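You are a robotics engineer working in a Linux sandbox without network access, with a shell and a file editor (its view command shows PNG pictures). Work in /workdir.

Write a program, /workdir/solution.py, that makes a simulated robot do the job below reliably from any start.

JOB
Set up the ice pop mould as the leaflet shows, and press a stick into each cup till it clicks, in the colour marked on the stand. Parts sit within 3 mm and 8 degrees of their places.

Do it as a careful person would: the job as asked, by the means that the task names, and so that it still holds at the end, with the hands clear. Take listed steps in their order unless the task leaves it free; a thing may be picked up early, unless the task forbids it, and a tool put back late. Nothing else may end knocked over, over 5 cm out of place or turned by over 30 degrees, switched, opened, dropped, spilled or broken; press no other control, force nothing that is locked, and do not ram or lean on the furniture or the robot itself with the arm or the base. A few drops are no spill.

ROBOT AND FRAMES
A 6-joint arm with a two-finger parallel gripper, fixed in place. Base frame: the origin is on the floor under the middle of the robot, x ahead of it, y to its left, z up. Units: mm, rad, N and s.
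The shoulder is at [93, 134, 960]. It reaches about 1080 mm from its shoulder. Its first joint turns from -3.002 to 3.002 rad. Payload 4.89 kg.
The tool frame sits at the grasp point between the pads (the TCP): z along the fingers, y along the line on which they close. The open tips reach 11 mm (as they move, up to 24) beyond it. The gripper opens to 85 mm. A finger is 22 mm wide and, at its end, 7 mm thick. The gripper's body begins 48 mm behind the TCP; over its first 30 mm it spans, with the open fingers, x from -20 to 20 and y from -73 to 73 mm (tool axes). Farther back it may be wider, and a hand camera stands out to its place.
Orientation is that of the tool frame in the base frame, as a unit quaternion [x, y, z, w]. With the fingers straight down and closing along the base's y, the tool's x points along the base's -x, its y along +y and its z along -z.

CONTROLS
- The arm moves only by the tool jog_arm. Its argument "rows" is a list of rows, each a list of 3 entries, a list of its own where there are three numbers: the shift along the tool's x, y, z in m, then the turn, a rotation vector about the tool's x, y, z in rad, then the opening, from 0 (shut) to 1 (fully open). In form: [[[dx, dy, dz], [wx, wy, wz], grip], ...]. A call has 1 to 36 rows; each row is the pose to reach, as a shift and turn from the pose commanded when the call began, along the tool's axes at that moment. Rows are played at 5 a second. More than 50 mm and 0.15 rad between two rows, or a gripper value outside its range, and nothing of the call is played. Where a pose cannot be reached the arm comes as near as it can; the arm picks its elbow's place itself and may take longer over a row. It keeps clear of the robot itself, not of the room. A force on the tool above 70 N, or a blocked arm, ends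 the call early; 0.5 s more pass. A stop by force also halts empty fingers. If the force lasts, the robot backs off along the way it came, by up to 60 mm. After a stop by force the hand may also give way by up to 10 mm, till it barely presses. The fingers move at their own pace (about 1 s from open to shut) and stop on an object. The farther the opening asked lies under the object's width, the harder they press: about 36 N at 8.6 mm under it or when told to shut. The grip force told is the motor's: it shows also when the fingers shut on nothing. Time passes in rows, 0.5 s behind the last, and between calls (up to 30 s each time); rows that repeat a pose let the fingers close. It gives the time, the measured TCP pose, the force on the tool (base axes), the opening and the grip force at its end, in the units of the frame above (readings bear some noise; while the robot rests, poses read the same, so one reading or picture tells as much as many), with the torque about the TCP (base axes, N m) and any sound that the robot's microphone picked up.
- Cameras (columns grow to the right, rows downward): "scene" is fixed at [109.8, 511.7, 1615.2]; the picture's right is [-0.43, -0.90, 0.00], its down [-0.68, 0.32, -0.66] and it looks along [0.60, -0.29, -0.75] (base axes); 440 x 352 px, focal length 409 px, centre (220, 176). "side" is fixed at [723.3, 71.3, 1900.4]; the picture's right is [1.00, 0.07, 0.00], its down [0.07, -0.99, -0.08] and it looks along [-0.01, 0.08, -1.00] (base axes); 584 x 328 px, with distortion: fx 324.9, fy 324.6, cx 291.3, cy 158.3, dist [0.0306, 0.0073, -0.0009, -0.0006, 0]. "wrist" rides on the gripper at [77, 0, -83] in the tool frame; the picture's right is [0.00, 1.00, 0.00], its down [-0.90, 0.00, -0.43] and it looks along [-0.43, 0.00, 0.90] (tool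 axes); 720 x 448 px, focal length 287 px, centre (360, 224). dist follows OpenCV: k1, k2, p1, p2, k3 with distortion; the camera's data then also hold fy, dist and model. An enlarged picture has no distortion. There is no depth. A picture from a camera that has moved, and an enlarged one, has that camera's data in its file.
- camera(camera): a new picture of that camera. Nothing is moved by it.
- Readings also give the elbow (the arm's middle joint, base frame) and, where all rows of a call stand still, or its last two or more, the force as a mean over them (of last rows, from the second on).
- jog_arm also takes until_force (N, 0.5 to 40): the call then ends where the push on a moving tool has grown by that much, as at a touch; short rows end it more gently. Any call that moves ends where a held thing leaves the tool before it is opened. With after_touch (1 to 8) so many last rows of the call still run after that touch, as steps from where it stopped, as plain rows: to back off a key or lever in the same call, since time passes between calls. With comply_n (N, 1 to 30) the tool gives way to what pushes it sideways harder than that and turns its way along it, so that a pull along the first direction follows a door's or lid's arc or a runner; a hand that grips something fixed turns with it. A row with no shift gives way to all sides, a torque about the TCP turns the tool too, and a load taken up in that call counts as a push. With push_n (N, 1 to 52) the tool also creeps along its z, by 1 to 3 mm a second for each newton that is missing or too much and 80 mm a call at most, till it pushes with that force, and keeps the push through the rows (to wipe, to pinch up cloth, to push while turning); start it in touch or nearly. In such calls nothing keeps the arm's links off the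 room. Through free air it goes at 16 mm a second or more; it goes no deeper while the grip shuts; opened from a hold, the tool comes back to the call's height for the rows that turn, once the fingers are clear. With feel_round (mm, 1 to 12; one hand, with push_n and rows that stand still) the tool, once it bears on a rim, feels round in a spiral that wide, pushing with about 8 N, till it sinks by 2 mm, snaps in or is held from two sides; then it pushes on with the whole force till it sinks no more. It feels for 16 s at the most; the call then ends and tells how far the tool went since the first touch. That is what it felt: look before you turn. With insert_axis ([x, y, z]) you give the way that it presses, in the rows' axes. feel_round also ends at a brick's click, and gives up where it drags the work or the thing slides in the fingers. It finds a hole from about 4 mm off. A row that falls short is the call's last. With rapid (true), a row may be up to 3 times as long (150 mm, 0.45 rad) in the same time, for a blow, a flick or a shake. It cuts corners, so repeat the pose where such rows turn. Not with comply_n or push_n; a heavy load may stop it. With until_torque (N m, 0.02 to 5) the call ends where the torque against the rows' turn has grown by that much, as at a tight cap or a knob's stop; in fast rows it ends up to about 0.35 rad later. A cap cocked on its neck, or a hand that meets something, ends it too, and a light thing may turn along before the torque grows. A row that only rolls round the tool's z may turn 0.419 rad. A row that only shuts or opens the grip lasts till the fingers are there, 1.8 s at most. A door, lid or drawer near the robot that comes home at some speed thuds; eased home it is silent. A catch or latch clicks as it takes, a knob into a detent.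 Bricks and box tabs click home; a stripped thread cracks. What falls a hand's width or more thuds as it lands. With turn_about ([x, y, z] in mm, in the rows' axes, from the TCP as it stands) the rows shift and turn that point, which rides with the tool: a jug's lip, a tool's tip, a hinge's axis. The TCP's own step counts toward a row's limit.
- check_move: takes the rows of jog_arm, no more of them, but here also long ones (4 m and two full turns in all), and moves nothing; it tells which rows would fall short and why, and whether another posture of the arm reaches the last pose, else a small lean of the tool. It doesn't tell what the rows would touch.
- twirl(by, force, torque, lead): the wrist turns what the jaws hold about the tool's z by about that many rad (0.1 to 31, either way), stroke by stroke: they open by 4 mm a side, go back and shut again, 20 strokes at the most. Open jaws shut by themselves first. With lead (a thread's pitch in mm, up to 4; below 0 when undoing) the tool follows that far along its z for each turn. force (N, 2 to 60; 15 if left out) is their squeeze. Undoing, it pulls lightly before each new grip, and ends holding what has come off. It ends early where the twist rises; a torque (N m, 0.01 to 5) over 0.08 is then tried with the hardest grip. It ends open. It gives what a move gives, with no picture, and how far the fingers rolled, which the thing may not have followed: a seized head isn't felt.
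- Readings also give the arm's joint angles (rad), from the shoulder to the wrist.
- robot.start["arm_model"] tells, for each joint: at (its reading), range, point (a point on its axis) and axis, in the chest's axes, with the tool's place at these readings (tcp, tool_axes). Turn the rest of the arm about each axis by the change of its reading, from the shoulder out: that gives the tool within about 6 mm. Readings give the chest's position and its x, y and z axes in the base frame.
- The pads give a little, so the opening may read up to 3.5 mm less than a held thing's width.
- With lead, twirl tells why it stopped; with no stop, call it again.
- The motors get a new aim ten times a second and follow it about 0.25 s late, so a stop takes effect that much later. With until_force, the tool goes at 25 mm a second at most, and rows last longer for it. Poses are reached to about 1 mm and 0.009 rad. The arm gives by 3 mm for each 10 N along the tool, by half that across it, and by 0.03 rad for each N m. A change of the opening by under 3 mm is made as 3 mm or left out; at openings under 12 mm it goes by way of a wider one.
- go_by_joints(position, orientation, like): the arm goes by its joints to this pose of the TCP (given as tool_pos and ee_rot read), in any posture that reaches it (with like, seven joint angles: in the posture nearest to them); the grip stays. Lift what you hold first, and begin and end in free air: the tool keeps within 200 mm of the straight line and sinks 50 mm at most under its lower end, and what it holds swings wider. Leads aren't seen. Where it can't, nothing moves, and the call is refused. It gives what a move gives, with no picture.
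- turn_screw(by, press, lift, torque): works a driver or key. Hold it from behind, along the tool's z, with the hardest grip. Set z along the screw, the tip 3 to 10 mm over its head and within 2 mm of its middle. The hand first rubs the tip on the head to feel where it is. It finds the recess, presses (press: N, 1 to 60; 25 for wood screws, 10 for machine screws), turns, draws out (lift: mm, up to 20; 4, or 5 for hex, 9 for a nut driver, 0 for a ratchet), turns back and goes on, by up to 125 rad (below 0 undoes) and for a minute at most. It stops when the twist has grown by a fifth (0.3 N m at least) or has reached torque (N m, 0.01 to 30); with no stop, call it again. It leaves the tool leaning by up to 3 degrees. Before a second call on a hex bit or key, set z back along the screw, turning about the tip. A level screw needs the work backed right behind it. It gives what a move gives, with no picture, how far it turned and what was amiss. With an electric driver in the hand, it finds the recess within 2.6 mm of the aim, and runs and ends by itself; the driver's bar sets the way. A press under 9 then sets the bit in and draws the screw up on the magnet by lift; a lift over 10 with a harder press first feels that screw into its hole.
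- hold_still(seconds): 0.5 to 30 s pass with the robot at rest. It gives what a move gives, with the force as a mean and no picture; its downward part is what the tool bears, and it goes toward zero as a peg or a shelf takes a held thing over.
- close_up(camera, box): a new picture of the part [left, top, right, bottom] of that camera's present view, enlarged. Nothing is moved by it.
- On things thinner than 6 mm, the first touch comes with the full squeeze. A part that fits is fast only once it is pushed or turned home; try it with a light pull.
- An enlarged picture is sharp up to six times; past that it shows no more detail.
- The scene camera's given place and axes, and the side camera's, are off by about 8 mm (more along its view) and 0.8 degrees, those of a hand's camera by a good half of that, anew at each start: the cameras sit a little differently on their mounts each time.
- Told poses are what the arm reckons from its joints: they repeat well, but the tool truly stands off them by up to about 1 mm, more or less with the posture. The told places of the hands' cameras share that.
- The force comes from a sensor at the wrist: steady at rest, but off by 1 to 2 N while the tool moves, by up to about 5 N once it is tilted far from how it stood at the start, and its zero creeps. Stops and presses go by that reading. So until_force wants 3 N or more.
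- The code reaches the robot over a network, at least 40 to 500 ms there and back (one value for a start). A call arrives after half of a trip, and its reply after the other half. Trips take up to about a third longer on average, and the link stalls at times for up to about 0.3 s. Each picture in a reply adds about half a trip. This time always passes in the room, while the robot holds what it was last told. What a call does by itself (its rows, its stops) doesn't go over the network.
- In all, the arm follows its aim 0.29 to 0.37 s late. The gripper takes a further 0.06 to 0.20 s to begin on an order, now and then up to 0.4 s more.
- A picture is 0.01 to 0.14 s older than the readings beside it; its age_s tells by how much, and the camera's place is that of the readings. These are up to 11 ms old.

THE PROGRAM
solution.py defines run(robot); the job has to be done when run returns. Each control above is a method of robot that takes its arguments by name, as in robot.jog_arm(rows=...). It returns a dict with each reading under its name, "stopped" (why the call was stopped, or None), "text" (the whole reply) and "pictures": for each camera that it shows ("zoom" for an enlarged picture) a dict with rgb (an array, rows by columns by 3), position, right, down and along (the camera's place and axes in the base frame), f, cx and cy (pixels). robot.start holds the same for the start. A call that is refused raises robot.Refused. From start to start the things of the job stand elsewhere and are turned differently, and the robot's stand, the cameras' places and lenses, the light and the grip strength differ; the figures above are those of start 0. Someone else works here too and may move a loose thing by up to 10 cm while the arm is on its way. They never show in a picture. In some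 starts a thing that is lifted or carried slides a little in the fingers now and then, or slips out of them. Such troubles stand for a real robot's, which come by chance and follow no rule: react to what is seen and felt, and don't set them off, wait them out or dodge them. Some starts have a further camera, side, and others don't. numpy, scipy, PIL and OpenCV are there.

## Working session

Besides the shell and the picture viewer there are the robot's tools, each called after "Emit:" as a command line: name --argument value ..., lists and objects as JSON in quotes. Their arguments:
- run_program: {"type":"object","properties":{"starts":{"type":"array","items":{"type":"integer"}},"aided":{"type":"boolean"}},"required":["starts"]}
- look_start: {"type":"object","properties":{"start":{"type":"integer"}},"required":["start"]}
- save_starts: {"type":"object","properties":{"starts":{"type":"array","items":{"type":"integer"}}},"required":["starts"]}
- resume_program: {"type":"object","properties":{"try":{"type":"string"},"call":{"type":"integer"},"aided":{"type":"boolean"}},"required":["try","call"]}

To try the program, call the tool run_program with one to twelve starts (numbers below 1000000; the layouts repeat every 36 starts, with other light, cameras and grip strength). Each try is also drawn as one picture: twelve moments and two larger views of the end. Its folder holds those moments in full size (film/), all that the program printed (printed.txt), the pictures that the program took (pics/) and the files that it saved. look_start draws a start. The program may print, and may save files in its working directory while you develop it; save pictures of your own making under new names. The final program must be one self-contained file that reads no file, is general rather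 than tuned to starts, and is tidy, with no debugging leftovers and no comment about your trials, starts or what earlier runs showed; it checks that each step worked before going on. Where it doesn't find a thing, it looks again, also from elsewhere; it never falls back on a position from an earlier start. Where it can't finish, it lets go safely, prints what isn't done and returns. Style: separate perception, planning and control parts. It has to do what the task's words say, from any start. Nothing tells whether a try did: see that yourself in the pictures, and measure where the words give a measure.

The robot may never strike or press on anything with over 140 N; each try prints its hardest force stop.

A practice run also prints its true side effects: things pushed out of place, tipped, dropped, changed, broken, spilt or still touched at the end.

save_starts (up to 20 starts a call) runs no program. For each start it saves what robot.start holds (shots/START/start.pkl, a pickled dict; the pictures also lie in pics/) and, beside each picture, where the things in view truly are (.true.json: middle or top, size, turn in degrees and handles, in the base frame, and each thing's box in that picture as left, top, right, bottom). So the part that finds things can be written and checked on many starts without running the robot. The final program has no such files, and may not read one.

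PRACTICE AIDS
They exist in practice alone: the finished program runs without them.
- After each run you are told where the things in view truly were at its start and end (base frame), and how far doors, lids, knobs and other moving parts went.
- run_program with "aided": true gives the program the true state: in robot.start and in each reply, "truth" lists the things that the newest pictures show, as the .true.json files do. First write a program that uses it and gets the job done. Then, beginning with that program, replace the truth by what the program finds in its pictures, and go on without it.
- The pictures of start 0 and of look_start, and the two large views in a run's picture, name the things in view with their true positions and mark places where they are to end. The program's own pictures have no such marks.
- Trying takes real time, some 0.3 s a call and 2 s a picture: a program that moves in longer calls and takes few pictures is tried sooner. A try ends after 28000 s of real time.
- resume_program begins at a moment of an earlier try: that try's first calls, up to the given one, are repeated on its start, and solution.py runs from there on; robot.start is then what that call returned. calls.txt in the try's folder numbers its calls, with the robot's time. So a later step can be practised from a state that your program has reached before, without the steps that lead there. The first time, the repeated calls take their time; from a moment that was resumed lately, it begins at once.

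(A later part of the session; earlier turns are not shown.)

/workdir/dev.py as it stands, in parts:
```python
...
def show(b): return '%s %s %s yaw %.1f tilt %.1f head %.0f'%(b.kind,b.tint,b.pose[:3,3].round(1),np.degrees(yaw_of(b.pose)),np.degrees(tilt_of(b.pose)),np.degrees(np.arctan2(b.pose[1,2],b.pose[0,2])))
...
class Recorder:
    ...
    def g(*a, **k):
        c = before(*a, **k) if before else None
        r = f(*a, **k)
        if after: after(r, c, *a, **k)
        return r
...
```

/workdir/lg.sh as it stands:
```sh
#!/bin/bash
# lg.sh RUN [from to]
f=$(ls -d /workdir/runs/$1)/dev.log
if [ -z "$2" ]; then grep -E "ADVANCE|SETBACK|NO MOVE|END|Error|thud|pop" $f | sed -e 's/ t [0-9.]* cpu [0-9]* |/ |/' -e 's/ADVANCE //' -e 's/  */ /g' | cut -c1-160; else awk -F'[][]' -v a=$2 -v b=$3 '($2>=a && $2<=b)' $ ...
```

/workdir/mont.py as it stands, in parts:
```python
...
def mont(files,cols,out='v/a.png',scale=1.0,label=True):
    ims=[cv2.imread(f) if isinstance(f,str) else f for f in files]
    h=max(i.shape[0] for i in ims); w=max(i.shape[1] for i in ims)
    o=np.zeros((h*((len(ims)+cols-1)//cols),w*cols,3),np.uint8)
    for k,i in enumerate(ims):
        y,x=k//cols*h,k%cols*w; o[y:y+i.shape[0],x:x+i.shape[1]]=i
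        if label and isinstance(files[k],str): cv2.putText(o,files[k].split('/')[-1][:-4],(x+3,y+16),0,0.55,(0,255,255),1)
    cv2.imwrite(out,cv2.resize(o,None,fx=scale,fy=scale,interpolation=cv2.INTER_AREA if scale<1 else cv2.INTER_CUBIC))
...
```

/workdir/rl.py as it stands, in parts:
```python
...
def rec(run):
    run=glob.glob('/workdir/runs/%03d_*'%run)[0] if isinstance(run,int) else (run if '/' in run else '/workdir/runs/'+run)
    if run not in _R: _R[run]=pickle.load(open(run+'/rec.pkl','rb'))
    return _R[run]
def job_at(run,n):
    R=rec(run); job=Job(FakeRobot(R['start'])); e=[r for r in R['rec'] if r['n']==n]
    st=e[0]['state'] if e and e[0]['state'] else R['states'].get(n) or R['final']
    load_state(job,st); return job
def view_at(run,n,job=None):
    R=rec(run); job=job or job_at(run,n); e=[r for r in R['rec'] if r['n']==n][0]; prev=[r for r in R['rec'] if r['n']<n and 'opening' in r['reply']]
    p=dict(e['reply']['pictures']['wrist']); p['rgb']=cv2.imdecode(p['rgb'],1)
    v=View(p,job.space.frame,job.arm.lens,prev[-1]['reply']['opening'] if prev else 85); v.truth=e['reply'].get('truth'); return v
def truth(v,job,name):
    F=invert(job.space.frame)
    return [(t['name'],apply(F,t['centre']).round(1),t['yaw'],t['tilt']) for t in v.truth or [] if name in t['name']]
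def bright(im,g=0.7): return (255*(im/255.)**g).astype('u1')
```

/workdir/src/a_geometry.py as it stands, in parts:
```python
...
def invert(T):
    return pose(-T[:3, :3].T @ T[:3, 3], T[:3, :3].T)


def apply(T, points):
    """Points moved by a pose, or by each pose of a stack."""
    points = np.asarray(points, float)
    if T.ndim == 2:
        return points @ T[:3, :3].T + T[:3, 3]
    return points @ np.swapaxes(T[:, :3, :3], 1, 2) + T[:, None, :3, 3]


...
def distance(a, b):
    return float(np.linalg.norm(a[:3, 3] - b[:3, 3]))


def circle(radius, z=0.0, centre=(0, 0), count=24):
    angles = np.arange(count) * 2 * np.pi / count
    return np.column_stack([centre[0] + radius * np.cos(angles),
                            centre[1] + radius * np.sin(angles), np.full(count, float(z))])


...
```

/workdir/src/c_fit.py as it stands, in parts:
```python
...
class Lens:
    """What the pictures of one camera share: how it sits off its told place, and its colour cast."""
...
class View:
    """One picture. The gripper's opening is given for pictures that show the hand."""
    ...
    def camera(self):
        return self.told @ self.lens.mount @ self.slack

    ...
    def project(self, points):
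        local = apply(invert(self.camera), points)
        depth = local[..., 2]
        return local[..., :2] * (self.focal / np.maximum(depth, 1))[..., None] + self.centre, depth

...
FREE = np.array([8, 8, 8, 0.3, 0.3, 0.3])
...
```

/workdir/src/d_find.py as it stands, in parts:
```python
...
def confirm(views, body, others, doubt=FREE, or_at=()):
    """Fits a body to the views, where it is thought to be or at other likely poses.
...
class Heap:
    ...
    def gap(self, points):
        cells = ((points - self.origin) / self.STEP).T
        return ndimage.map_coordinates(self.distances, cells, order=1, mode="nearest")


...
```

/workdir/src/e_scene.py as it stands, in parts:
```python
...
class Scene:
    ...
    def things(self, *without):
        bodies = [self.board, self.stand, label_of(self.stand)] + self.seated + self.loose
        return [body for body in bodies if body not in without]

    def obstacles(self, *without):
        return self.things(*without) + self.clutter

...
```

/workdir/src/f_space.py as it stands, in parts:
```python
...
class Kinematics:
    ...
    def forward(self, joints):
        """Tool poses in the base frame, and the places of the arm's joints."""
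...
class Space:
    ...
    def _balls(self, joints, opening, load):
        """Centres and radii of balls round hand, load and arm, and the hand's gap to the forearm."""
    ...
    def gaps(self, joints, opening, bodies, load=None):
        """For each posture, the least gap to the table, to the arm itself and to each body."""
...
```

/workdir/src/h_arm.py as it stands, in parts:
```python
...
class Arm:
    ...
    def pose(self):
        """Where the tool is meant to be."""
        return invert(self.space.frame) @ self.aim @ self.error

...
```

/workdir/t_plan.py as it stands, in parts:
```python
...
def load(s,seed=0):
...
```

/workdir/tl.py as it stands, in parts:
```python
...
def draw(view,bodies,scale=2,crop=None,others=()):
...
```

```bash
cd /workdir && cat > t1.py <<'E'
exec(open('rl.py').read())
R=rec('019_start7'); job=job_at('019_start7',308); sp=job.space; K=sp.kinematics; F=invert(sp.frame)
print(K.upper,K.fore,K.side,K.wrist,K.hand); print(R['start']['arm_model'])
for n in (313,337):
    e=[r for r in R['rec'] if r['n']==n][0]['reply']; q=np.delete(e['joint angles'],2)
    T,pl=K.forward(q); print(n,[apply(F,p[0]).round(0) for p in pl],apply(F,T[0,:3,3]), 'told elbow',apply(F,e['elbow']))
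    ob=job.scene.obstacles(); g=sp.gaps(q[None],37,ob)[0]
    print([(b.kind,b.pose[:2,3].round(0),round(x)) for b,x in zip(ob,g[2:]) if x<39])
    c,r,_=sp._balls(q[None],37,None); c=c[0]
    for b in ob:
        if b.kind=='stick':
            gg=b.gap(c)-r; i=gg.argmin()
            if gg[i]<40: print(b.pose[:3,3].round(0), i-len(r), c[i].round(0), r[i], gg[i])
E
python3 t1.py
```

```text
424.98083999144484 391.99396399967645 134.04323 99.96564000000001 242.00591000000006
{'at': [-0.62448, -0.02042, 0.0, 1.85703, 1.83975, 1.57115, -0.62378], 'range': [[-2.96706, 2.96706], [-1.65806, 1.95477], [0.0, 0.0], [0.03491, 2.86234], [-1.15192, 4.76475], [-2.96706, 2.96706], [-3.05433, 3.05433]], 'point': [[60.0, 0.0, 0.0], [140.7, 112.0, 0.0], [140.7, 112.0, 0.0], [57.1, 10.8, 424.9], [363.9, -210.4, 321.9], [438.2, -107.3, 321.9], [519.5, -166.0, 222.2]], 'axis': [[0.0, 0.0, 1.0], [0.5846, 0.8113, 0.0], [0.0, 0.0, 0.0], [0.5846, 0.8113, 0.0], [-0.5846, -0.8113, 0.0], [-0.8113, 0.5846, -0.0031], [0.0023, -0.002, -1.0]], 'slides': [False, False, False, False, False, False, False], 'tcp': [519.9, -166.3, 80.2], 'tool_axes': [[-1.0, 0.0007, -0.0023], [0.0007, 1.0, -0.002], [0.0023, -0.002, -1.0]]}
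313 [array([-222., -294.,  479.]), array([-119.,  -78.,  168.]), array([-240.,  -21.,  168.]), array([-207.,   49.,  232.])] [-87.57 157.97  52.34] told elbow [-228.5  -291.19  478.62]
[('board', array([0., 0.]), 21), ('stand', array([2., 0.]), 13), ('rail', array([ 2., 32.]), 15), ('rail', array([  2., -32.]), 31), ('cup', array([-54.,  32.]), 21), ('cup', array([-54., -32.]), 32), ('stick', array([-54.,  32.]), 20), ('stick', array([-54., -32.]), 21), ('stick', array([-48., 193.]), 20), ('clutter', array([0., 0.]), 26)]
[-54.  32. 106.] -154 [-85.  78. 103.] 11.0 24.816853597814415
[-54. -32. 106.] -13 [-114.  -81.  168.] 48.0 23.7347454122487
[-48. 193.  19.] -249 [-96. 178.  30.] 1.5 20.463539234231522
337 [array([-224., -294.,  479.]), array([-123.,  -81.,  166.]), array([-245.,  -24.,  166.]), array([-212.,   45.,  231.])] [-89.72 154.05  52.52] told elbow [-229.92 -291.33  479.42]
[('board', array([0., 0.]), 20), ('stand', array([2., 0.]), 10), ('rail', array([ 2., 32.]), 11), ('rail', array([  2., -32.]), 31), ('cup', array([-54.,  32.]), 20), ('cup', array([-54., -32.]), 33), ('stick', array([-54.,  32.]), 21), ('stick', array([-54., -32.]), 26), ('stick', array([-48., 193.]), 20), ('clutter', array([0., 0.]), 27)]
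[-54.  32. 106.] -154 [-89.  74. 104.] 11.0 23.661834055928992
[-54. -32. 106.] -13 [-119.  -83.  166.] 48.0 27.889239733394447
[-48. 193.  19.] -249 [-97. 174.  30.] 1.5 21.848829325624404
```

```bash
cd /workdir && cat > solution.py <<'E'
import cv2, numpy as np, pickle
def run(robot):
    out={}
    for c in ('scene','side'):
        try:
            p=robot.camera(camera=c)['pictures'][c]; out[c]=p
            d=np.array([560+60,190,880])-p['position']; u=p['cx']+p['f']*(d@p['right'])/(d@p['along']); v=p['cy']+p['f']*(d@p['down'])/(d@p['along'])
            z=robot.close_up(camera=c,box=[int(u-75),int(v-60),int(u+75),int(v+60)])['pictures']['zoom']; out[c+'z']=z
        except Exception as e: print(e)
    pickle.dump(out,open('o.pkl','wb'))
E
```

```text
(no output)
```

Emit:
resume_program --try "019_start7" --call 313 --aided true

```text
start 7: the program ran to its end; ended at 698 s after 4 calls; force stops 0; side effects: none; picture: runs/021_start7/film.png
truly, at the start (base frame, mm): blue rail middle [655.0, 393.0, 766.0], turned -45.0 degrees; blue rail middle [973.0, 75.0, 766.0], turned -45.0 degrees; mould cup middle [503.0, 442.0, 781.0], turned 47.0 degrees; mould cup middle [471.0, 280.0, 781.0], turned 80.0 degrees; mould cup middle [625.0, 115.0, 781.0], turned -179.0 degrees; mould cup middle [406.0, 382.0, 781.0], turned 152.0 degrees; mould cup middle [500.0, 366.0, 790.0], turned 125.0 degrees; mould cup middle [938.0, 218.0, 781.0], turned 2.0 degrees; red pop stick middle [814.0, -81.0, 763.0], turned -52.0 degrees; yellow pop stick middle [753.0, -32.0, 762.0], turned -86.0 degrees; green pop stick middle [1144.0, -37.0, 762.0], turned 104.0 degrees; red pop stick middle [910.0, -155.0, 763.0], turned -76.0 degrees; yellow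 pop stick middle [884.0, 57.0, 804.0], turned -45.0 degrees; green pop stick middle [930.0, -24.0, 804.0], turned 116.0 degrees
truly, at the end (base frame, mm): blue rail middle [766.0, 185.0, 828.0], turned -45.0 degrees; blue rail middle [721.0, 140.0, 828.0], turned 135.0 degrees; mould cup middle [681.0, 180.0, 804.0], turned 35.0 degrees; mould cup middle [767.0, 185.0, 804.0], turned 96.0 degrees; mould cup middle [727.0, 224.0, 804.0], turned -146.0 degrees; mould cup middle [722.0, 140.0, 804.0], turned 135.0 degrees; mould cup middle [806.0, 145.0, 804.0], turned 136.0 degrees; mould cup middle [761.0, 100.0, 804.0], turned -38.0 degrees; red pop stick middle [681.0, 180.0, 834.0], turned 135.0 degrees; yellow pop stick middle [722.0, 140.0, 834.0], turned -45.0 degrees; green pop stick middle [855.0, 332.0, 763.0], turned 91.0 degrees; red pop stick middle [727.0, 224.0, 834.0], turned 135.0 degrees; yellow pop stick middle [767.0, 185.0, 834.0], turned -45.0 degrees; green pop stick middle [806.0, 145.0, 834.0], turned 135.0 degrees; mould stand middle [743.0, 163.0, 794.0], turned -45.0 degrees; mould board middle [768.0, 188.0, 775.0], turned -45.0 degrees
```

```bash
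cd /workdir && cat > t1.py <<'E'
exec(open('rl.py').read())
R=rec('019_start7'); job=job_at('019_start7',308); sp=job.space; K=sp.kinematics; F=invert(sp.frame)
o=pickle.load(open('runs/021_start7/o.pkl','rb')); print(o.keys())
e=[r for r in R['rec'] if r['n']==313][0]['reply']; q=np.delete(e['joint angles'],2)
c,r,_=sp._balls(q[None],37,None); c=c[0]
ims=[]
for k in o:
    if not k.endswith('z'): continue
    v=View(o[k],sp.frame,Lens()); im=bright(v.rgb[...,::-1].copy()); im2=im.copy()
    px,d=v.project(c[-27:])
    for p,dd,rr in zip(px,d,r[-27:]): cv2.circle(im2,tuple(p.astype(int)),int(rr*v.focal/dd),(0,255,255),1)
    ims+= [im,im2]
mont(ims,2); print(ims[0].shape)
E
python3 t1.py
```

```text
dict_keys(['scene', 'scenez', 'side', 'sidez'])
(352, 440, 3)
```

View /workdir/v/a.png

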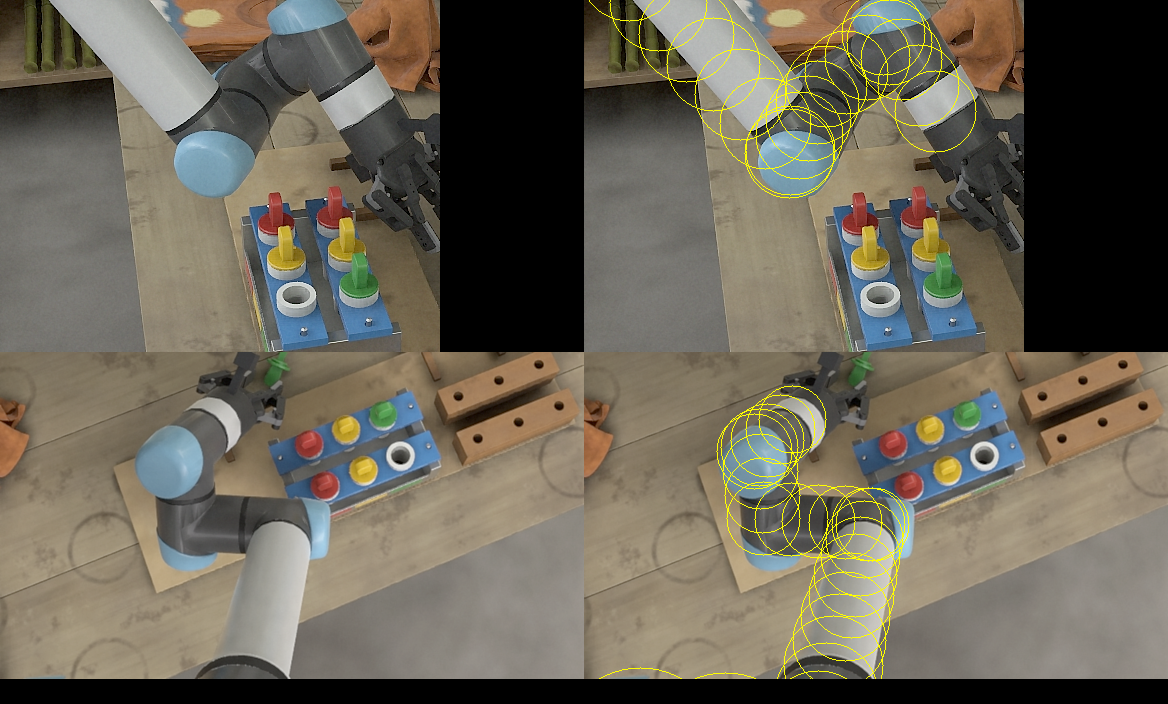

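```bash
cd /workdir && cat > t1.py <<'E'
exec(open('rl.py').read())
ims=[]
for run,ns,tint in (('019_start7',(357,366),'red'),('019_start7',(34,),'green'),('019_start12',(34,283,341),'green')):
  for n in ns:
    job=job_at(run,n); v=view_at(run,n,job); g=[b for b in job.scene.loose if b.tint==tint]
    b=min(g,key=lambda b:distance(b.pose,v.tool)); old=b.pose.copy()
    ok=confirm([v],b,job.scene.things(b),FREE)
    print(n,ok,show(b),truth(v,job,tint))
    v.rgb=bright(v.rgb); ims.append(draw(v,[b],scale=2.5,crop=(b.pose[:3,3],90)))
mont(ims,3)
E
python3 t1.py
```

```text
357 True stick red [-54.5  32.7 105.1] yaw -6 tilt 0.9 head 103 [('red pop stick', array([-55.6, -31.6,  94.5]), 135.0, 1), ('red pop stick', array([-55. ,  31.3,  94.5]), 135.0, 0)]Traceback (most recent call last):
  File "/workdir/t1.py", line 9, in <module>
    v.rgb=bright(v.rgb); ims.append(draw(v,[b],scale=2.5,crop=(b.pose[:3,3],90)))
                                    ~~~~^^^^^^^^^^^^^^^^^^^^^^^^^^^^^^^^^^^^^^^^
  File "<string>", line 18, in draw
TypeError: slice indices must be integers or None or have an __index__ method
```

View /workdir/v/a.png

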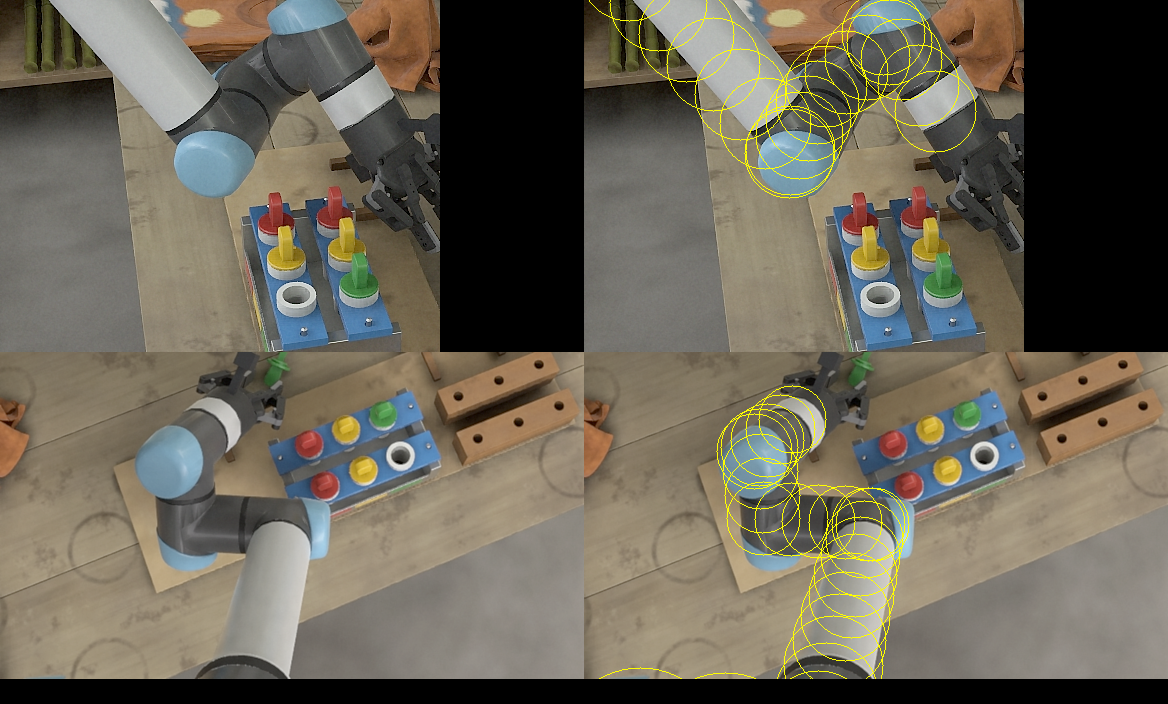

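```bash
cd /workdir && sed -i 's/scale=2.5,crop=(b.pose\[:3,3\],90)/scale=2,crop=(b.pose[:3,3],100)/' t1.py && python3 t1.py
```

```text
357 True stick red [-54.5  32.7 105.1] yaw -6 tilt 0.9 head 103 [('red pop stick', array([-55.6, -31.6,  94.5]), 135.0, 1), ('red pop stick', array([-55. ,  31.3,  94.5]), 135.0, 0)]
366 True stick red [-54.9  33.6 104.9] yaw -6 tilt 0.4 head 25 [('red pop stick', array([-55.6, -31.6,  94.5]), 135.0, 1), ('red pop stick', array([-55.7,  32. ,  93.5]), 135.0, 0)]
34 False stick green [-40. 185.  18.] yaw -52 tilt 107.0 head -150 [('green pop stick', array([-41. , 198.2,  23.5]), 91.0, 110), ('green pop stick', array([264. ,  -0.1,  64.5]), 116.0, 2)]
34 False stick green [-440.  105.   18.] yaw 120 tilt 107.0 head -150 [('green pop stick', array([433.5,  22.7,  23.7]), -161.0, 110), ('green pop stick', array([-432. ,  115.7,   23.7]), 80.0, 110)]
283 True stick green [-439.6  111.6   15.9] yaw 117 tilt 111.8 head -148 [('green pop stick', array([433.5,  22.7,  23.7]), -161.0, 110), ('green pop stick', array([-432. ,  115.7,   23.7]), 80.0, 110)]
341 True stick green [-439.3   25.6   15.9] yaw 155 tilt 111.7 head -120 [('green pop stick', array([433.5,  22.7,  23.7]), -161.0, 110), ('green pop stick', array([-433.4,   32.2,   23.7]), 108.0, 110)]
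```

View /workdir/v/a.png

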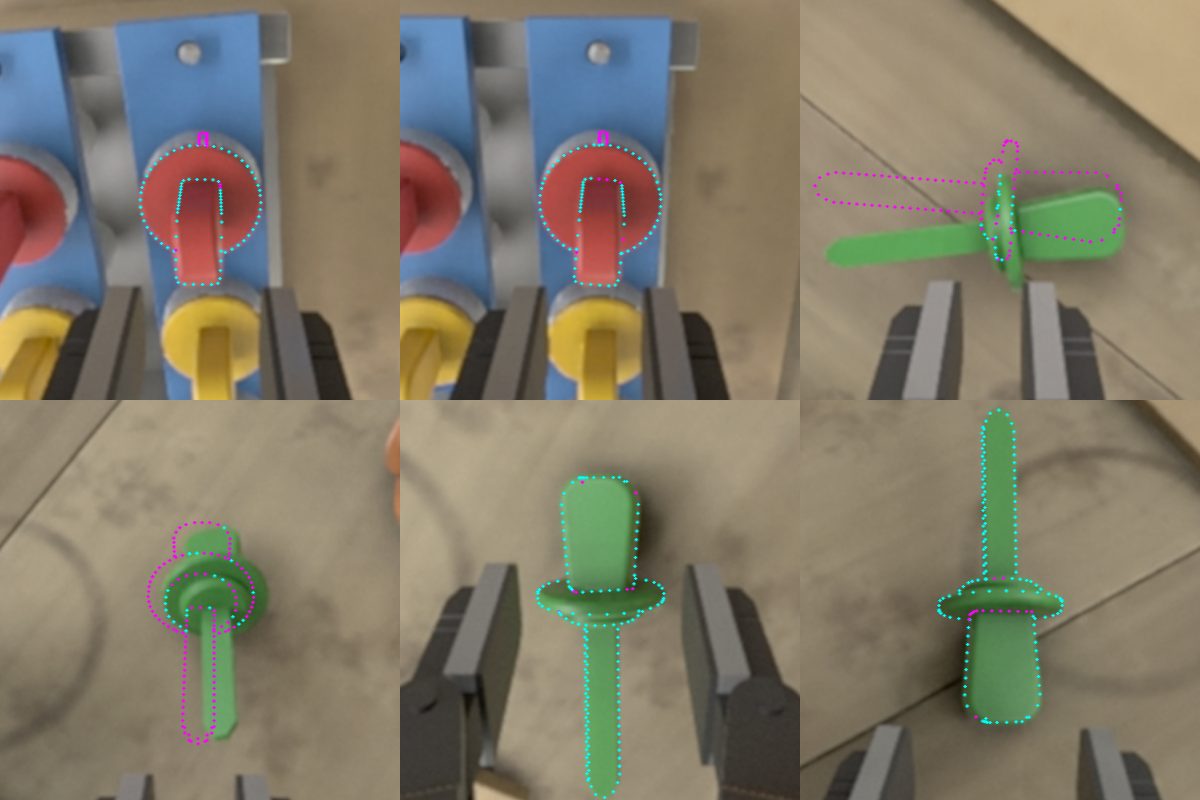

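```bash
cd /workdir && ./lg.sh 019_start12 203 214; ./lg.sh 019_start12 303 312; ./lg.sh 019_start9 | sed -n 8,40p
```

```text
[203] mould True [-0.2 0.2 9.9] yaw -0.14
[203] SURVEY 7 views; marks ['red', 'yellow', 'green'] seated 8 loose 6 board [-0. 0.1] yaw 0.0
[203] ADVANCE back left stick cpu 84 | stick red [305.3 25.8 76.6] yaw 179.5 tilt 1.9 head -27 -> ToSeat cost 1.3+1.3 w 12 slant 23 lean 21/23
[204] jog 3 {} [ 4.4 -53.1 316.4] F [-0.7 1. 0.3] op 26.0 ff 0.0 
[206] confirm True stick red [305.3 25.7 77.2] yaw 179.1 tilt 0.4 head 58 moved [ 0. 0.1 0.7 1.2 1.6 -0.4] edges 0.89/100 share 0.99/0.79
[208] jog 6 { 5.0} [301.7 25.8 109.1] F [ 0.3 -0.3 -0.1] op 26.0 ff 0.1 
[209] jog 3 {} [301.6 25.7 109.3] F [ 0.3 -0.4 0.6] op 12.0 ff 38.2 
[210] jog 9 { 10.0} [301.4 25.3 178.9] F [ 0.4 -0.7 -0.6] op 12.0 ff 38.0 
[211] confirm True stick red [304.5 25.2 152.7] yaw 179.2 tilt 7.3 head -8 moved [ 1. 0.5 5.9 -0. -7. 0.1] edges 0.88/47 share 0.95/0.62
[211] SETBACK the stick cannot be put down as it is held
[211] SETBACK the stick cannot be put down as it is held
[213] jog 8 { 5.0} [301.6 25. 109.8] F [ 0.4 -0.4 0.3] op 12.0 ff 37.9 
[214] jog 3 {} [301.6 25. 109.9] F [ 0.4 -0.3 0. ] op 20.8 ff 0.1 
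[303] ADVANCE back right stick cpu 104 | stick green [-439.3 24.1 17.2] yaw -36.6 tilt 110.8 head -121 -> ToSeat cost 4.7+3.2 w 24 slant 75 lean 36/75
[304] jog 3 {} [-450.8 7.4 189.1] F [-0.8 0.7 0.2] op 38.0 ff 0.0 
[306] confirm True stick green [-440.3 24.2 17.4] yaw -33.7 tilt 109.6 head -121 moved [-0.8 0.6 0.3 -1.3 -0. -8. ] edges 0.86/152 share 0.99/1.00
[308] jog 6 { 5.0} [-455.7 -2.7 28. ] F [ 0.8 -0.8 0. ] op 38.0 ff 0.0 
[309] jog 3 {} [-455.7 -2.7 28. ] F [ 0.8 -1. 0.1] op 23.9 ff 37.8 
[310] jog 7 { 10.0} [-455.8 -3.1 67.7] F [ 0.6 -0.6 -0.4] op 23.9 ff 38.0 
[311] confirm True stick green [-440.6 24.4 58.1] yaw 152.3 tilt 110.2 head -121 moved [ -0.5 0.8 0. 0.7 -0.9 164.4] edges 0.90/138 share 0.71/1.00
[311] SETBACK the stick cannot be put down as it is held
[131] front right cup | cup white [-81.7 164.9 0.5] yaw -28.5 tilt 0.2 head -45 -> ToSeat cost 0.5+2.0 w 39 slant 0 lean 0/0
[140] jog 15 {} t 367.1 [-13.2 69.4 260.1] F [-0.4 0.1 -0.7] op 34.8 ff 0.1 heard: thud / stopped in row 8: the held thing left the tool
[140] SETBACK the move was cut short
[155] front right cup | cup white [-58.9 177.3 12.6] yaw -101.7 tilt 84.8 head -9 -> ToParking cost 1.6+0.5 w 29 slant 90 lean 5/5
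[171] front right cup | cup white [-439.8 25.7 12.8] yaw -151.7 tilt 85.3 head -59 -> ToSeat cost 2.1+3.6 w 39 slant 30 lean 55/30
[202] back left stick | stick red [ 363.7 -113.3 19.3] yaw 29.2 tilt 106.7 head 34 -> ToParking stem cost 3.0+0.9 w 6 slant 127 lean 25/21
[218] back left stick | stick red [-437.9 -56.9 17.5] yaw -59.4 tilt 106.6 head -60 -> ToSeat cost 3.3+2.2 w 12 slant 60 lean 47/60
[238] back middle stick | stick yellow [ 16.8 -124.3 19.6] yaw 173.8 tilt 106.6 head 1 -> ToSeat loosely cost 5.3+2.9 w 16 slant 75 lean 35/75
[256] back middle stick | stick yellow [ 0.4 33.4 117.6] yaw 89.4 tilt 1.1 head -77 -> ToSeat in place cost 0.1+1.2 w 12 slant 0 lean 1/0
[270] back right stick | stick green [154.7 176.5 20. ] yaw 12.9 tilt 107.0 head -171 -> ToSeat loosely cost 6.8+2.9 w 17 slant 75 lean 35/75
[273] SETBACK the stick is turned another way
[273] back right stick | stick green [155.3 175.3 17.7] yaw -55.0 tilt 105.5 head -171 -> ToSeat loosely cost 5.8+2.9 w 20 slant 75 lean 30/75
[276] SETBACK the stick is turned another way
[276] back right stick | stick green [155.3 176.2 16.9] yaw 6.5 tilt 104.9 head -171 -> ToSeat loosely cost 4.5+2.9 w 12 slant 75 lean 30/75
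[290] SETBACK the stick cannot be put down as it is held
[290] SETBACK the stick cannot be put down as it is held
[311] back right stick | stick green [158.3 178. 20.1] yaw 11.4 tilt 108.3 head -171 -> ToSeat loosely cost 7.6+2.9 w 17 slant 75 lean 36/75
[315] SETBACK the stick is turned another way
[315] back right stick | stick green [159.6 177. 17.8] yaw -54.6 tilt 105.3 head -171 -> ToSeat loosely cost 5.9+2.9 w 20 slant 75 lean 30/75
[318] SETBACK the stick is turned another way
[318] back right stick | stick green [159.5 178.1 16.8] yaw 4.0 tilt 105.2 head -171 -> ToSeat loosely cost 5.0+2.9 w 12 slant 75 lean 30/75
 if len(_REC) > MAXCALLS or _SB[0] > MAXSETBACKS: raise KeyboardInterrupt('development limit')
[319] END cpu 167
```

```bash
cd /workdir && ./lg.sh 019_start14 | sed -n 1,6p; ./lg.sh 019_start14 | tail -7|head -3;  grep -B3 -m2 "SETBACK the move was cut" runs/019_start14/dev.log | cut -c1-330; grep -B4 -m1 "SETBACK the rail is not" runs/019_start14/dev.log | cut -c1-200; ./lg.sh 019_start19 | sed -n 1,12p; grep -B2 -m1 "SETBACK the move was cut" runs/019_start19/dev.log runs/019_start9/dev.log | cut -c1-330
```

```text
[19] back rail | stick green [368.5 4.2 19.9] yaw -99.6 tilt 107.5 head -94 -> ToParking disc cost 7.7+2.3 w 4 slant 78 lean 30/29
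[35] back rail | rail blue [-225.7 101.4 26.6] yaw 0.1 tilt 0.3 head -61 -> ToSeat cost 0.7+0.5 w 44 slant 0 lean 0/0
[51] front rail | rail blue [225.1 101.7 26. ] yaw 0.0 tilt 0.7 head -94 -> ToSeat cost 6.6+3.2 w 44 slant 41 lean 41/41
[59] SETBACK the rail is not seen in the fingers
[59] SETBACK the rail cannot be put down as it is held
[80] front rail | rail blue [223.2 99.9 26.3] yaw -5.0 tilt 0.2 head -121 -> ToSeat cost 6.0+3.2 w 44 slant 30 lean 30/30
[212] SETBACK the move was cut short
[227] front right cup | cup white [-324.4 -69.3 14.1] yaw 169.1 tilt 85.2 head -100 -> ToSeat cost 2.0+3.7 w 39 slant 30 lean 55/30
[229] SETBACK the move was cut short
[176] ADVANCE front right cup t 449.0 cpu 77 | cup white [-324.6  -69.3   13.6] yaw 169.3 tilt 84.9 head -100 -> ToSeat  cost 2.0+3.7 w 39 slant 30 lean 55/30
[177]     jog 3 {} t 451.3 [-10.9 -35.6 189.8] F [1.1 0.1 1.1] op 54.0 ff 0.0 
[178]     jog 29 {} t 457.3 [-346.9 -200.3   83. ] F [ 2.9 -0.9  1.5] op 54.0 ff 0.0 out of reach, approached as far as the arm can: row 26 (row 26: the arm would meet the robot's body; short by 11.0 mm and 0.0 rad)
[178] SETBACK the move was cut short
--
[193] ADVANCE front right cup t 490.6 cpu 83 | cup white [-324.4  -69.4   14.1] yaw 169.2 tilt 85.1 head -100 -> ToSeat  cost 2.0+3.7 w 39 slant 30 lean 55/30
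[194]     jog 3 {} t 497.9 [  4.  -52.1 316.5] F [0.8 0.7 0. ] op 54.0 ff 0.1 
[195]     jog 19 {} t 501.9 [-347.9 -199.9   83.9] F [ 3.3 -1.1  1. ] op 54.0 ff 0.0 out of reach, approached as far as the arm can: row 16 (row 16: the arm would meet the robot's body; short by 11.0 mm and 0.0 rad)
[195] SETBACK the move was cut short
[57]     jog 3 {} t 167.8 [188.5 103.5  41.1] F [ 1.1 -0.6  1. ] op 44.4 ff 24.2 
[58]     jog 7 {'until_force': 10.0} t 170.6 [189.1 103.6  80.7] F [ 1.5 -0.4  0. ] op 44.4 ff 24.0 
[59]    confirm False rail blue [225.5 102.   67.5] yaw 0.1 tilt 0.7 head -101 moved [0. 0. 0. 0. 0. 0.] edges 0.36/196 share 0.87/0.77
[59]    confirm False rail blue [233.3  99.   58.4] yaw 0.1 tilt 3.4 head 10 moved [0. 0. 0. 0. 0. 0.] edges 0.16/238 share 0.80/0.73
[59] SETBACK the rail is not seen in the fingers
[19] back rail | rail blue [-225.7 101.5 26.2] yaw 0.1 tilt 0.2 head -82 -> ToSeat cost 0.4+0.5 w 44 slant 0 lean 0/0
[35] front rail | rail blue [225. 101.7 25.9] yaw 0.0 tilt 0.2 head -86 -> ToSeat cost 6.4+3.6 w 44 slant 41 lean 41/41
[43] SETBACK the rail is not seen in the fingers
[43] SETBACK the rail cannot be put down as it is held
[64] front rail | rail blue [221.9 100.2 25.7] yaw 174.7 tilt 0.1 head -6 -> ToSeat cost 5.7+3.2 w 44 slant 30 lean 30/30
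[72] SETBACK the rail cannot be put down as it is held
[72] SETBACK the rail cannot be put down as it is held
[93] front rail | rail blue [220.3 99.4 26.1] yaw 173.6 tilt 0.1 head 25 -> ToSeat cost 4.6+4.5 w 44 slant 40 lean 40/40
[101] SETBACK the rail cannot be put down as it is held
[101] SETBACK the rail cannot be put down as it is held
[122] front rail | rail blue [218.6 99.3 26.2] yaw 171.2 tilt 0.2 head -17 -> ToSeat cost 5.0+3.3 w 44 slant 20 lean 20/20
[144] back left cup | cup white [-152.4 -10.8 9.8] yaw -6.1 tilt 0.2 head 113 -> ToSeat cost 0.4+2.0 w 39 slant 0 lean 0/0
runs/019_start19/dev.log-[225]     jog 3 {} t 577.1 [  0.1 -32.2 190.1] F [-0.4  0.  -0.5] op 54.4 ff 0.1 
runs/019_start19/dev.log-[226]     jog 29 {} t 583.1 [-311.5 -200.7   74.8] F [ 2.1 -0.1  1.2] op 54.4 ff 0.0 out of reach, approached as far as the arm can: row 26 (row 26: the arm would meet the robot's body; short by 3.0 mm and 0.0 rad)
runs/019_start19/dev.log:[226] SETBACK the move was cut short
--
runs/019_start9/dev.log-[139]    confirm True cup white [-81.1 164.4  40.8] yaw -28.5 tilt 0.1 head 34 moved [-0.   0.4  0.7  0.3 -0.   0. ] edges 0.92/134 share 0.87/0.88
runs/019_start9/dev.log-[140]     jog 15 {} t 367.1 [-13.2  69.4 260.1] F [-0.4  0.1 -0.7] op 34.8 ff 0.1 heard: thud / stopped in row 8: the held thing left the tool
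runs/019_start9/dev.log:[140] SETBACK the move was cut short
```

```bash
cd /workdir && wc -l src/*.py && cat build.py dev.py lg.sh ed.py rl.py
```

```text
  109 src/a_geometry.py
  215 src/b_shapes.py
  276 src/c_fit.py
  224 src/d_find.py
  100 src/e_scene.py
  206 src/f_space.py
  454 src/g_plan.py
  106 src/h_arm.py
   83 src/i_survey.py
  207 src/j_hand.py
   75 src/k_job.py
 2055 total
# usage: build.py [dev [run call]]
import sys,glob
s='\n\n\n'.join(open(f).read().strip('\n') for f in sorted(glob.glob('/workdir/src/*.py')))+'\n'
if 'dev' in sys.argv:
    d=open('/workdir/dev.py').read()
    if len(sys.argv)>3: d=d.replace('RESUME = None','RESUME = (%r, %d)'%(sys.argv[2],int(sys.argv[3])))
    s+=d
    if len(sys.argv)>4: s+=open(sys.argv[4]).read()
compile(s,'solution.py','exec'); open('/workdir/solution.py','w').write(s); print(len(s.split('\n')),'lines')


# ---------------------------------------------------------------- development wrapper
import pickle, traceback, time as _time
MAXCALLS, MAXSETBACKS, _SB = 750, 6, [0]
_LOG = open('dev.log', 'w'); _REC = []; _N = [0]
DEG = np.array([1, 1, 1, 57.3, 57.3, 57.3])
np.set_printoptions(precision=1, suppress=True, linewidth=200)
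def LOG(*a):
    print('[%d]' % _N[0], *[round(float(x), 2) if isinstance(x, (float, np.floating)) else x for x in a], file=_LOG, flush=True)
def show(b): return '%s %s %s yaw %.1f tilt %.1f head %.0f'%(b.kind,b.tint,b.pose[:3,3].round(1),np.degrees(yaw_of(b.pose)),np.degrees(tilt_of(b.pose)),np.degrees(np.arctan2(b.pose[1,2],b.pose[0,2])))
def _bodies(bs): return [(b.kind, b.tint, b.pose.copy()) for b in bs if b.kind != 'clutter']
def dump_state(job):
    sc = job.scene
    return dict(frame=job.space.frame, mount=job.arm.lens.mount, gain=job.arm.lens.gain, aim=job.arm.aim, error=job.arm.error,
                asked=job.arm.asked_opening, board=sc.board.pose, stand=sc.stand.pose, front=sc.front, marks=list(sc.marks), clicked=[s.clicked for s in sc.seats],
                loose=_bodies(sc.loose), seats=[_bodies([s.part])[0] if s.part else None for s in sc.seats],
                clutter=np.packbits(sc.clutter[0].shape.solids[0].distances < 0) if sc.clutter else None,
                held=sc.loose.index(job.hand.held) if job.hand and job.hand.held in sc.loose else None, grip=job.hand.grip if job.hand else None)
def load_state(job, d):
    job.space.frame = d['frame']; a = job.arm; a.lens.mount, a.lens.gain, a.aim, a.error, a.asked_opening = d['mount'], d['gain'], d['aim'], d['error'], d['asked']
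    mk = lambda k, t, P: Body(k, SHAPES[k], P, t)
    sc = job.scene = Scene([s for st in job.steps for s in st], Body('board', BOARD, d['board'], 'wood'), mk('stand', 'white', d['stand']), [mk(*b) for b in d['loose']], d['front'])
    sc.marks = d['marks']
    for s, b in zip(sc.seats, d['seats']): s.part = b and mk(*b)
    if d['clutter'] is not None:
        g = grid(*AREA, (5, 340), step=Heap.STEP); f = np.unpackbits(d['clutter'])[:g[..., 0].size].reshape(g.shape[:-1]) > 0
        sc.clutter = [Body('clutter', Shape(plain=[Heap(g, f)]), np.eye(4))]
    job.hand = Hand(a, sc); job.planner = Planner(job.space, sc, job.steps); job.surveys = 1
    for s, c in zip(sc.seats, d.get('clicked', [])): s.clicked = c
    if d['held'] is not None: job.hand.held, job.hand.grip = sc.loose[d['held']], d['grip']
class Recorder:
    def __init__(self, robot):
        self._r = robot; self.start = robot.start; self.Refused = robot.Refused; self.job = None
    def __getattr__(self, name):
        def call(**kw):
            _N[0] += 1
            if len(_REC) > MAXCALLS or _SB[0] > MAXSETBACKS: raise KeyboardInterrupt('development limit')
            state = dump_state(self.job) if name == 'camera' and self.job and self.job.scene else None
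            r = getattr(self._r, name)(**kw)
            opts = {k: v for k, v in kw.items() if k != 'rows'}
            if name == 'jog_arm':
                extra = [l for l in r['text'].split('\n') if l.split(':')[0] not in ('time', 'tool_pos', 'ee_rot', 'ft_force', 'mean force', 'torque', 'opening', 'finger_force', 'joint angles', 'elbow', 'chest position', 'chest axes', 'truth') and not l.startswith('joints allow')]
                if opts or extra or not np.any(kw['rows'][-1][0]) or np.abs(kw['rows'][-1][0]).max() < 1e-6:
                    F = invert(self.job.space.frame)
                    LOG('    jog', len(kw['rows']), opts, 't', r['time'], apply(F, r['tool_pos']), 'F', F[:3, :3] @ r['ft_force'], 'op', r['opening'], 'ff', r['finger_force'], ' / '.join(e.replace('the force on the tool changed by as much as was asked', 'force').split('; the commanded')[0] for e in extra)[:200])
            rec = {k: v for k, v in r.items() if k != 'pictures'}
            rec['pictures'] = {k: dict(p, rgb=cv2.imencode('.png', p['rgb'])[1]) for k, p in r.get('pictures', {}).items()}
            _REC.append(dict(n=_N[0], name=name, kw=kw, reply=rec, state=state, frame=self.job.space.frame))
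            return r
        return call
_STATES = {}
def _wrap(owner, name, before=None, after=None):
    f = owner[name] if isinstance(owner, dict) else getattr(owner, name)
    def g(*a, **k):
        c = before(*a, **k) if before else None
        r = f(*a, **k)
        if after: after(r, c, *a, **k)
        return r
    if isinstance(owner, dict): owner[name] = g
    else: setattr(owner, name, g)
_Q = [None, None]; _INSURVEY = [False]
def _setq(i):
    def f(r, *a, **k): _Q[i] = r
    return f
def _best(r, *a, **k): _Q[0] = r if _Q[0] is None or r[0] > _Q[0][0] else _Q[0]
_wrap(globals(), 'refine', after=_best); _wrap(globals(), 'shown_share', after=_setq(1))
def _conf(r, c, views, body, *a, **k):
    if not _INSURVEY[0] or not r: LOG('   confirm', r, show(body), 'moved', step_between(c, body.pose) * DEG, 'edges %.2f/%d' % _Q[0], 'share %.2f/%.2f' % _Q[1])
_wrap(globals(), 'confirm', before=lambda v, b, *a, **k: (_Q.__setitem__(0, None), b.pose.copy())[1], after=_conf)
_wrap(Scene, 'follow_mould', after=lambda r, c, s, v: LOG('   follow', s.stand.pose[:3, 3]))
_wrap(Scene, 'refit_mould', before=lambda s, v: s.stand.pose.copy(), after=lambda r, c, s, v: LOG('   mould', r, s.stand.pose[:3, 3], 'yaw %.2f' % np.degrees(yaw_of(s.stand.pose))))
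def _upd(r, c, s, v):
    _INSURVEY[0] = False
    LOG('SURVEY', len(v), 'views; marks', s.marks, 'seated', len(s.seated), 'loose', len(s.loose), 'board', s.board.pose[:2, 3], 'yaw %.1f' % np.degrees(yaw_of(s.board.pose)))
    for b in s.loose: LOG('     ', show(b))
_wrap(Scene, 'update', before=lambda s, v: _INSURVEY.__setitem__(0, True), after=_upd)
_lean = lambda T: np.degrees(np.arccos(np.clip(-T[2, 2], -1, 1)))
def _adv(job, seat, m):
    _STATES[_N[0]] = dump_state(job); grip = invert(m.grasp.tool) @ m.part.pose; f = m.grasp.hold.flats
    LOG('ADVANCE', seat.name, 't', job.arm.reply['time'], 'cpu %.0f' % _time.process_time(), '|', show(m.part), '->', type(m.goal).__name__ + ' loosely' * m.goal.loosely + ' in place' * m.goal.in_place,
        'stem' * (f is STEM_FLATS) + 'disc' * (f is DISC_FLATS), 'cost %.1f+%.1f w %.0f slant %.0f lean %.0f/%.0f' % (m.grasp.cost, m.placing.cost, m.grasp.hold.width, np.degrees(slant_of(grip)), _lean(m.grasp.tool), _lean(m.placing.tool)))
_wrap(Job, 'advance', before=_adv)
_wrap(Planner, 'next_move', after=lambda r, c, *a: r is None and LOG('NO MOVE'))
_wrap(Scene, 'put_in', after=lambda r, c, s, p, seat: LOG('  SEATED', seat.name))
_wrap(Hand, '_hover', after=lambda r, c, h, g: LOG('   hover: tool', r.tool[:3, 3], 'part', r.part[:3, 3], 'lean %.0f' % _lean(r.tool), 'grip', h.grip[:3, 3], 'slant %.1f' % np.degrees(slant_of(h.grip)), 'off', step_between(h.arm.pose, shift(z=g.lift) @ r.tool) * DEG))
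_wrap(Surveyor, '_reframe', after=lambda r, c, s, P, *a, **k: LOG('reframe', step_between(np.eye(4), P) * DEG))
_oldinit = Setback.__init__
def _sb(self, *a): _oldinit(self, *a); LOG('SETBACK', *a); _SB[0] += 1
Setback.__init__ = _sb
RESUME = None
def run(robot):
    rec = Recorder(robot)
    if RESUME:
        old = pickle.load(open('/workdir/runs/%s/rec.pkl' % RESUME[0], 'rb'))
        rec.start = dict(old['start'], **robot.start); rec.start['arm_model'] = old['start']['arm_model']; _N[0] = RESUME[1]
    job = rec.job = Job(rec)
    if RESUME: load_state(job, old['states'][RESUME[1]])
    try: experiment(job, rec) if 'experiment' in globals() else job.run()
    except BaseException:
        LOG(traceback.format_exc()); print(traceback.format_exc()[-300:])
    finally:
        pickle.dump(dict(rec=_REC, states=_STATES, start=dict(rec.start), final=dump_state(job) if job.scene else None), open('rec.pkl', 'wb'))
        LOG('END cpu %.0f' % _time.process_time())
#!/bin/bash
# lg.sh RUN [from to]
f=$(ls -d /workdir/runs/$1)/dev.log
if [ -z "$2" ]; then grep -E "ADVANCE|SETBACK|NO MOVE|END|Error|thud|pop" $f | sed -e 's/ t [0-9.]* cpu [0-9]* |/ |/' -e 's/ADVANCE //' -e 's/  */ /g' | cut -c1-160; else awk -F'[][]' -v a=$2 -v b=$3 '($2>=a && $2<=b)' $f | grep -v "^\[[0-9]*\]       [a-z]" | sed -e 's/ t [0-9.]* / /' -e 's/  */ /g' -e "s/'until_force'://" | cut -c1-170; fi
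def sub(p, *pairs):
    p='/workdir/'+(p if '/' in p or p.endswith('dev.py') else 'src/'+p); s=open(p).read()
    for a,b in zip(pairs[::2],pairs[1::2]):
        assert s.count(a)==1,(s.count(a),a)
        s=s.replace(a,b)
    open(p,'w').write(s)
# load recorded runs
exec(open('/workdir/tl.py').read())
_d=open('/workdir/dev.py').read(); exec(_d[_d.index('def _bodies'):_d.index('class Recorder')])
class FakeRobot:
    Refused=Exception
    def __init__(s,start): s.start=start
_R={}
def rec(run):
    run=glob.glob('/workdir/runs/%03d_*'%run)[0] if isinstance(run,int) else (run if '/' in run else '/workdir/runs/'+run)
    if run not in _R: _R[run]=pickle.load(open(run+'/rec.pkl','rb'))
    return _R[run]
def job_at(run,n):
    R=rec(run); job=Job(FakeRobot(R['start'])); e=[r for r in R['rec'] if r['n']==n]
    st=e[0]['state'] if e and e[0]['state'] else R['states'].get(n) or R['final']
    load_state(job,st); return job
def view_at(run,n,job=None):
    R=rec(run); job=job or job_at(run,n); e=[r for r in R['rec'] if r['n']==n][0]; prev=[r for r in R['rec'] if r['n']<n and 'opening' in r['reply']]
    p=dict(e['reply']['pictures']['wrist']); p['rgb']=cv2.imdecode(p['rgb'],1)
    v=View(p,job.space.frame,job.arm.lens,prev[-1]['reply']['opening'] if prev else 85); v.truth=e['reply'].get('truth'); return v
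def truth(v,job,name):
    F=invert(job.space.frame)
    return [(t['name'],apply(F,t['centre']).round(1),t['yaw'],t['tilt']) for t in v.truth or [] if name in t['name']]
def bright(im,g=0.7): return (255*(im/255.)**g).astype('u1')
```

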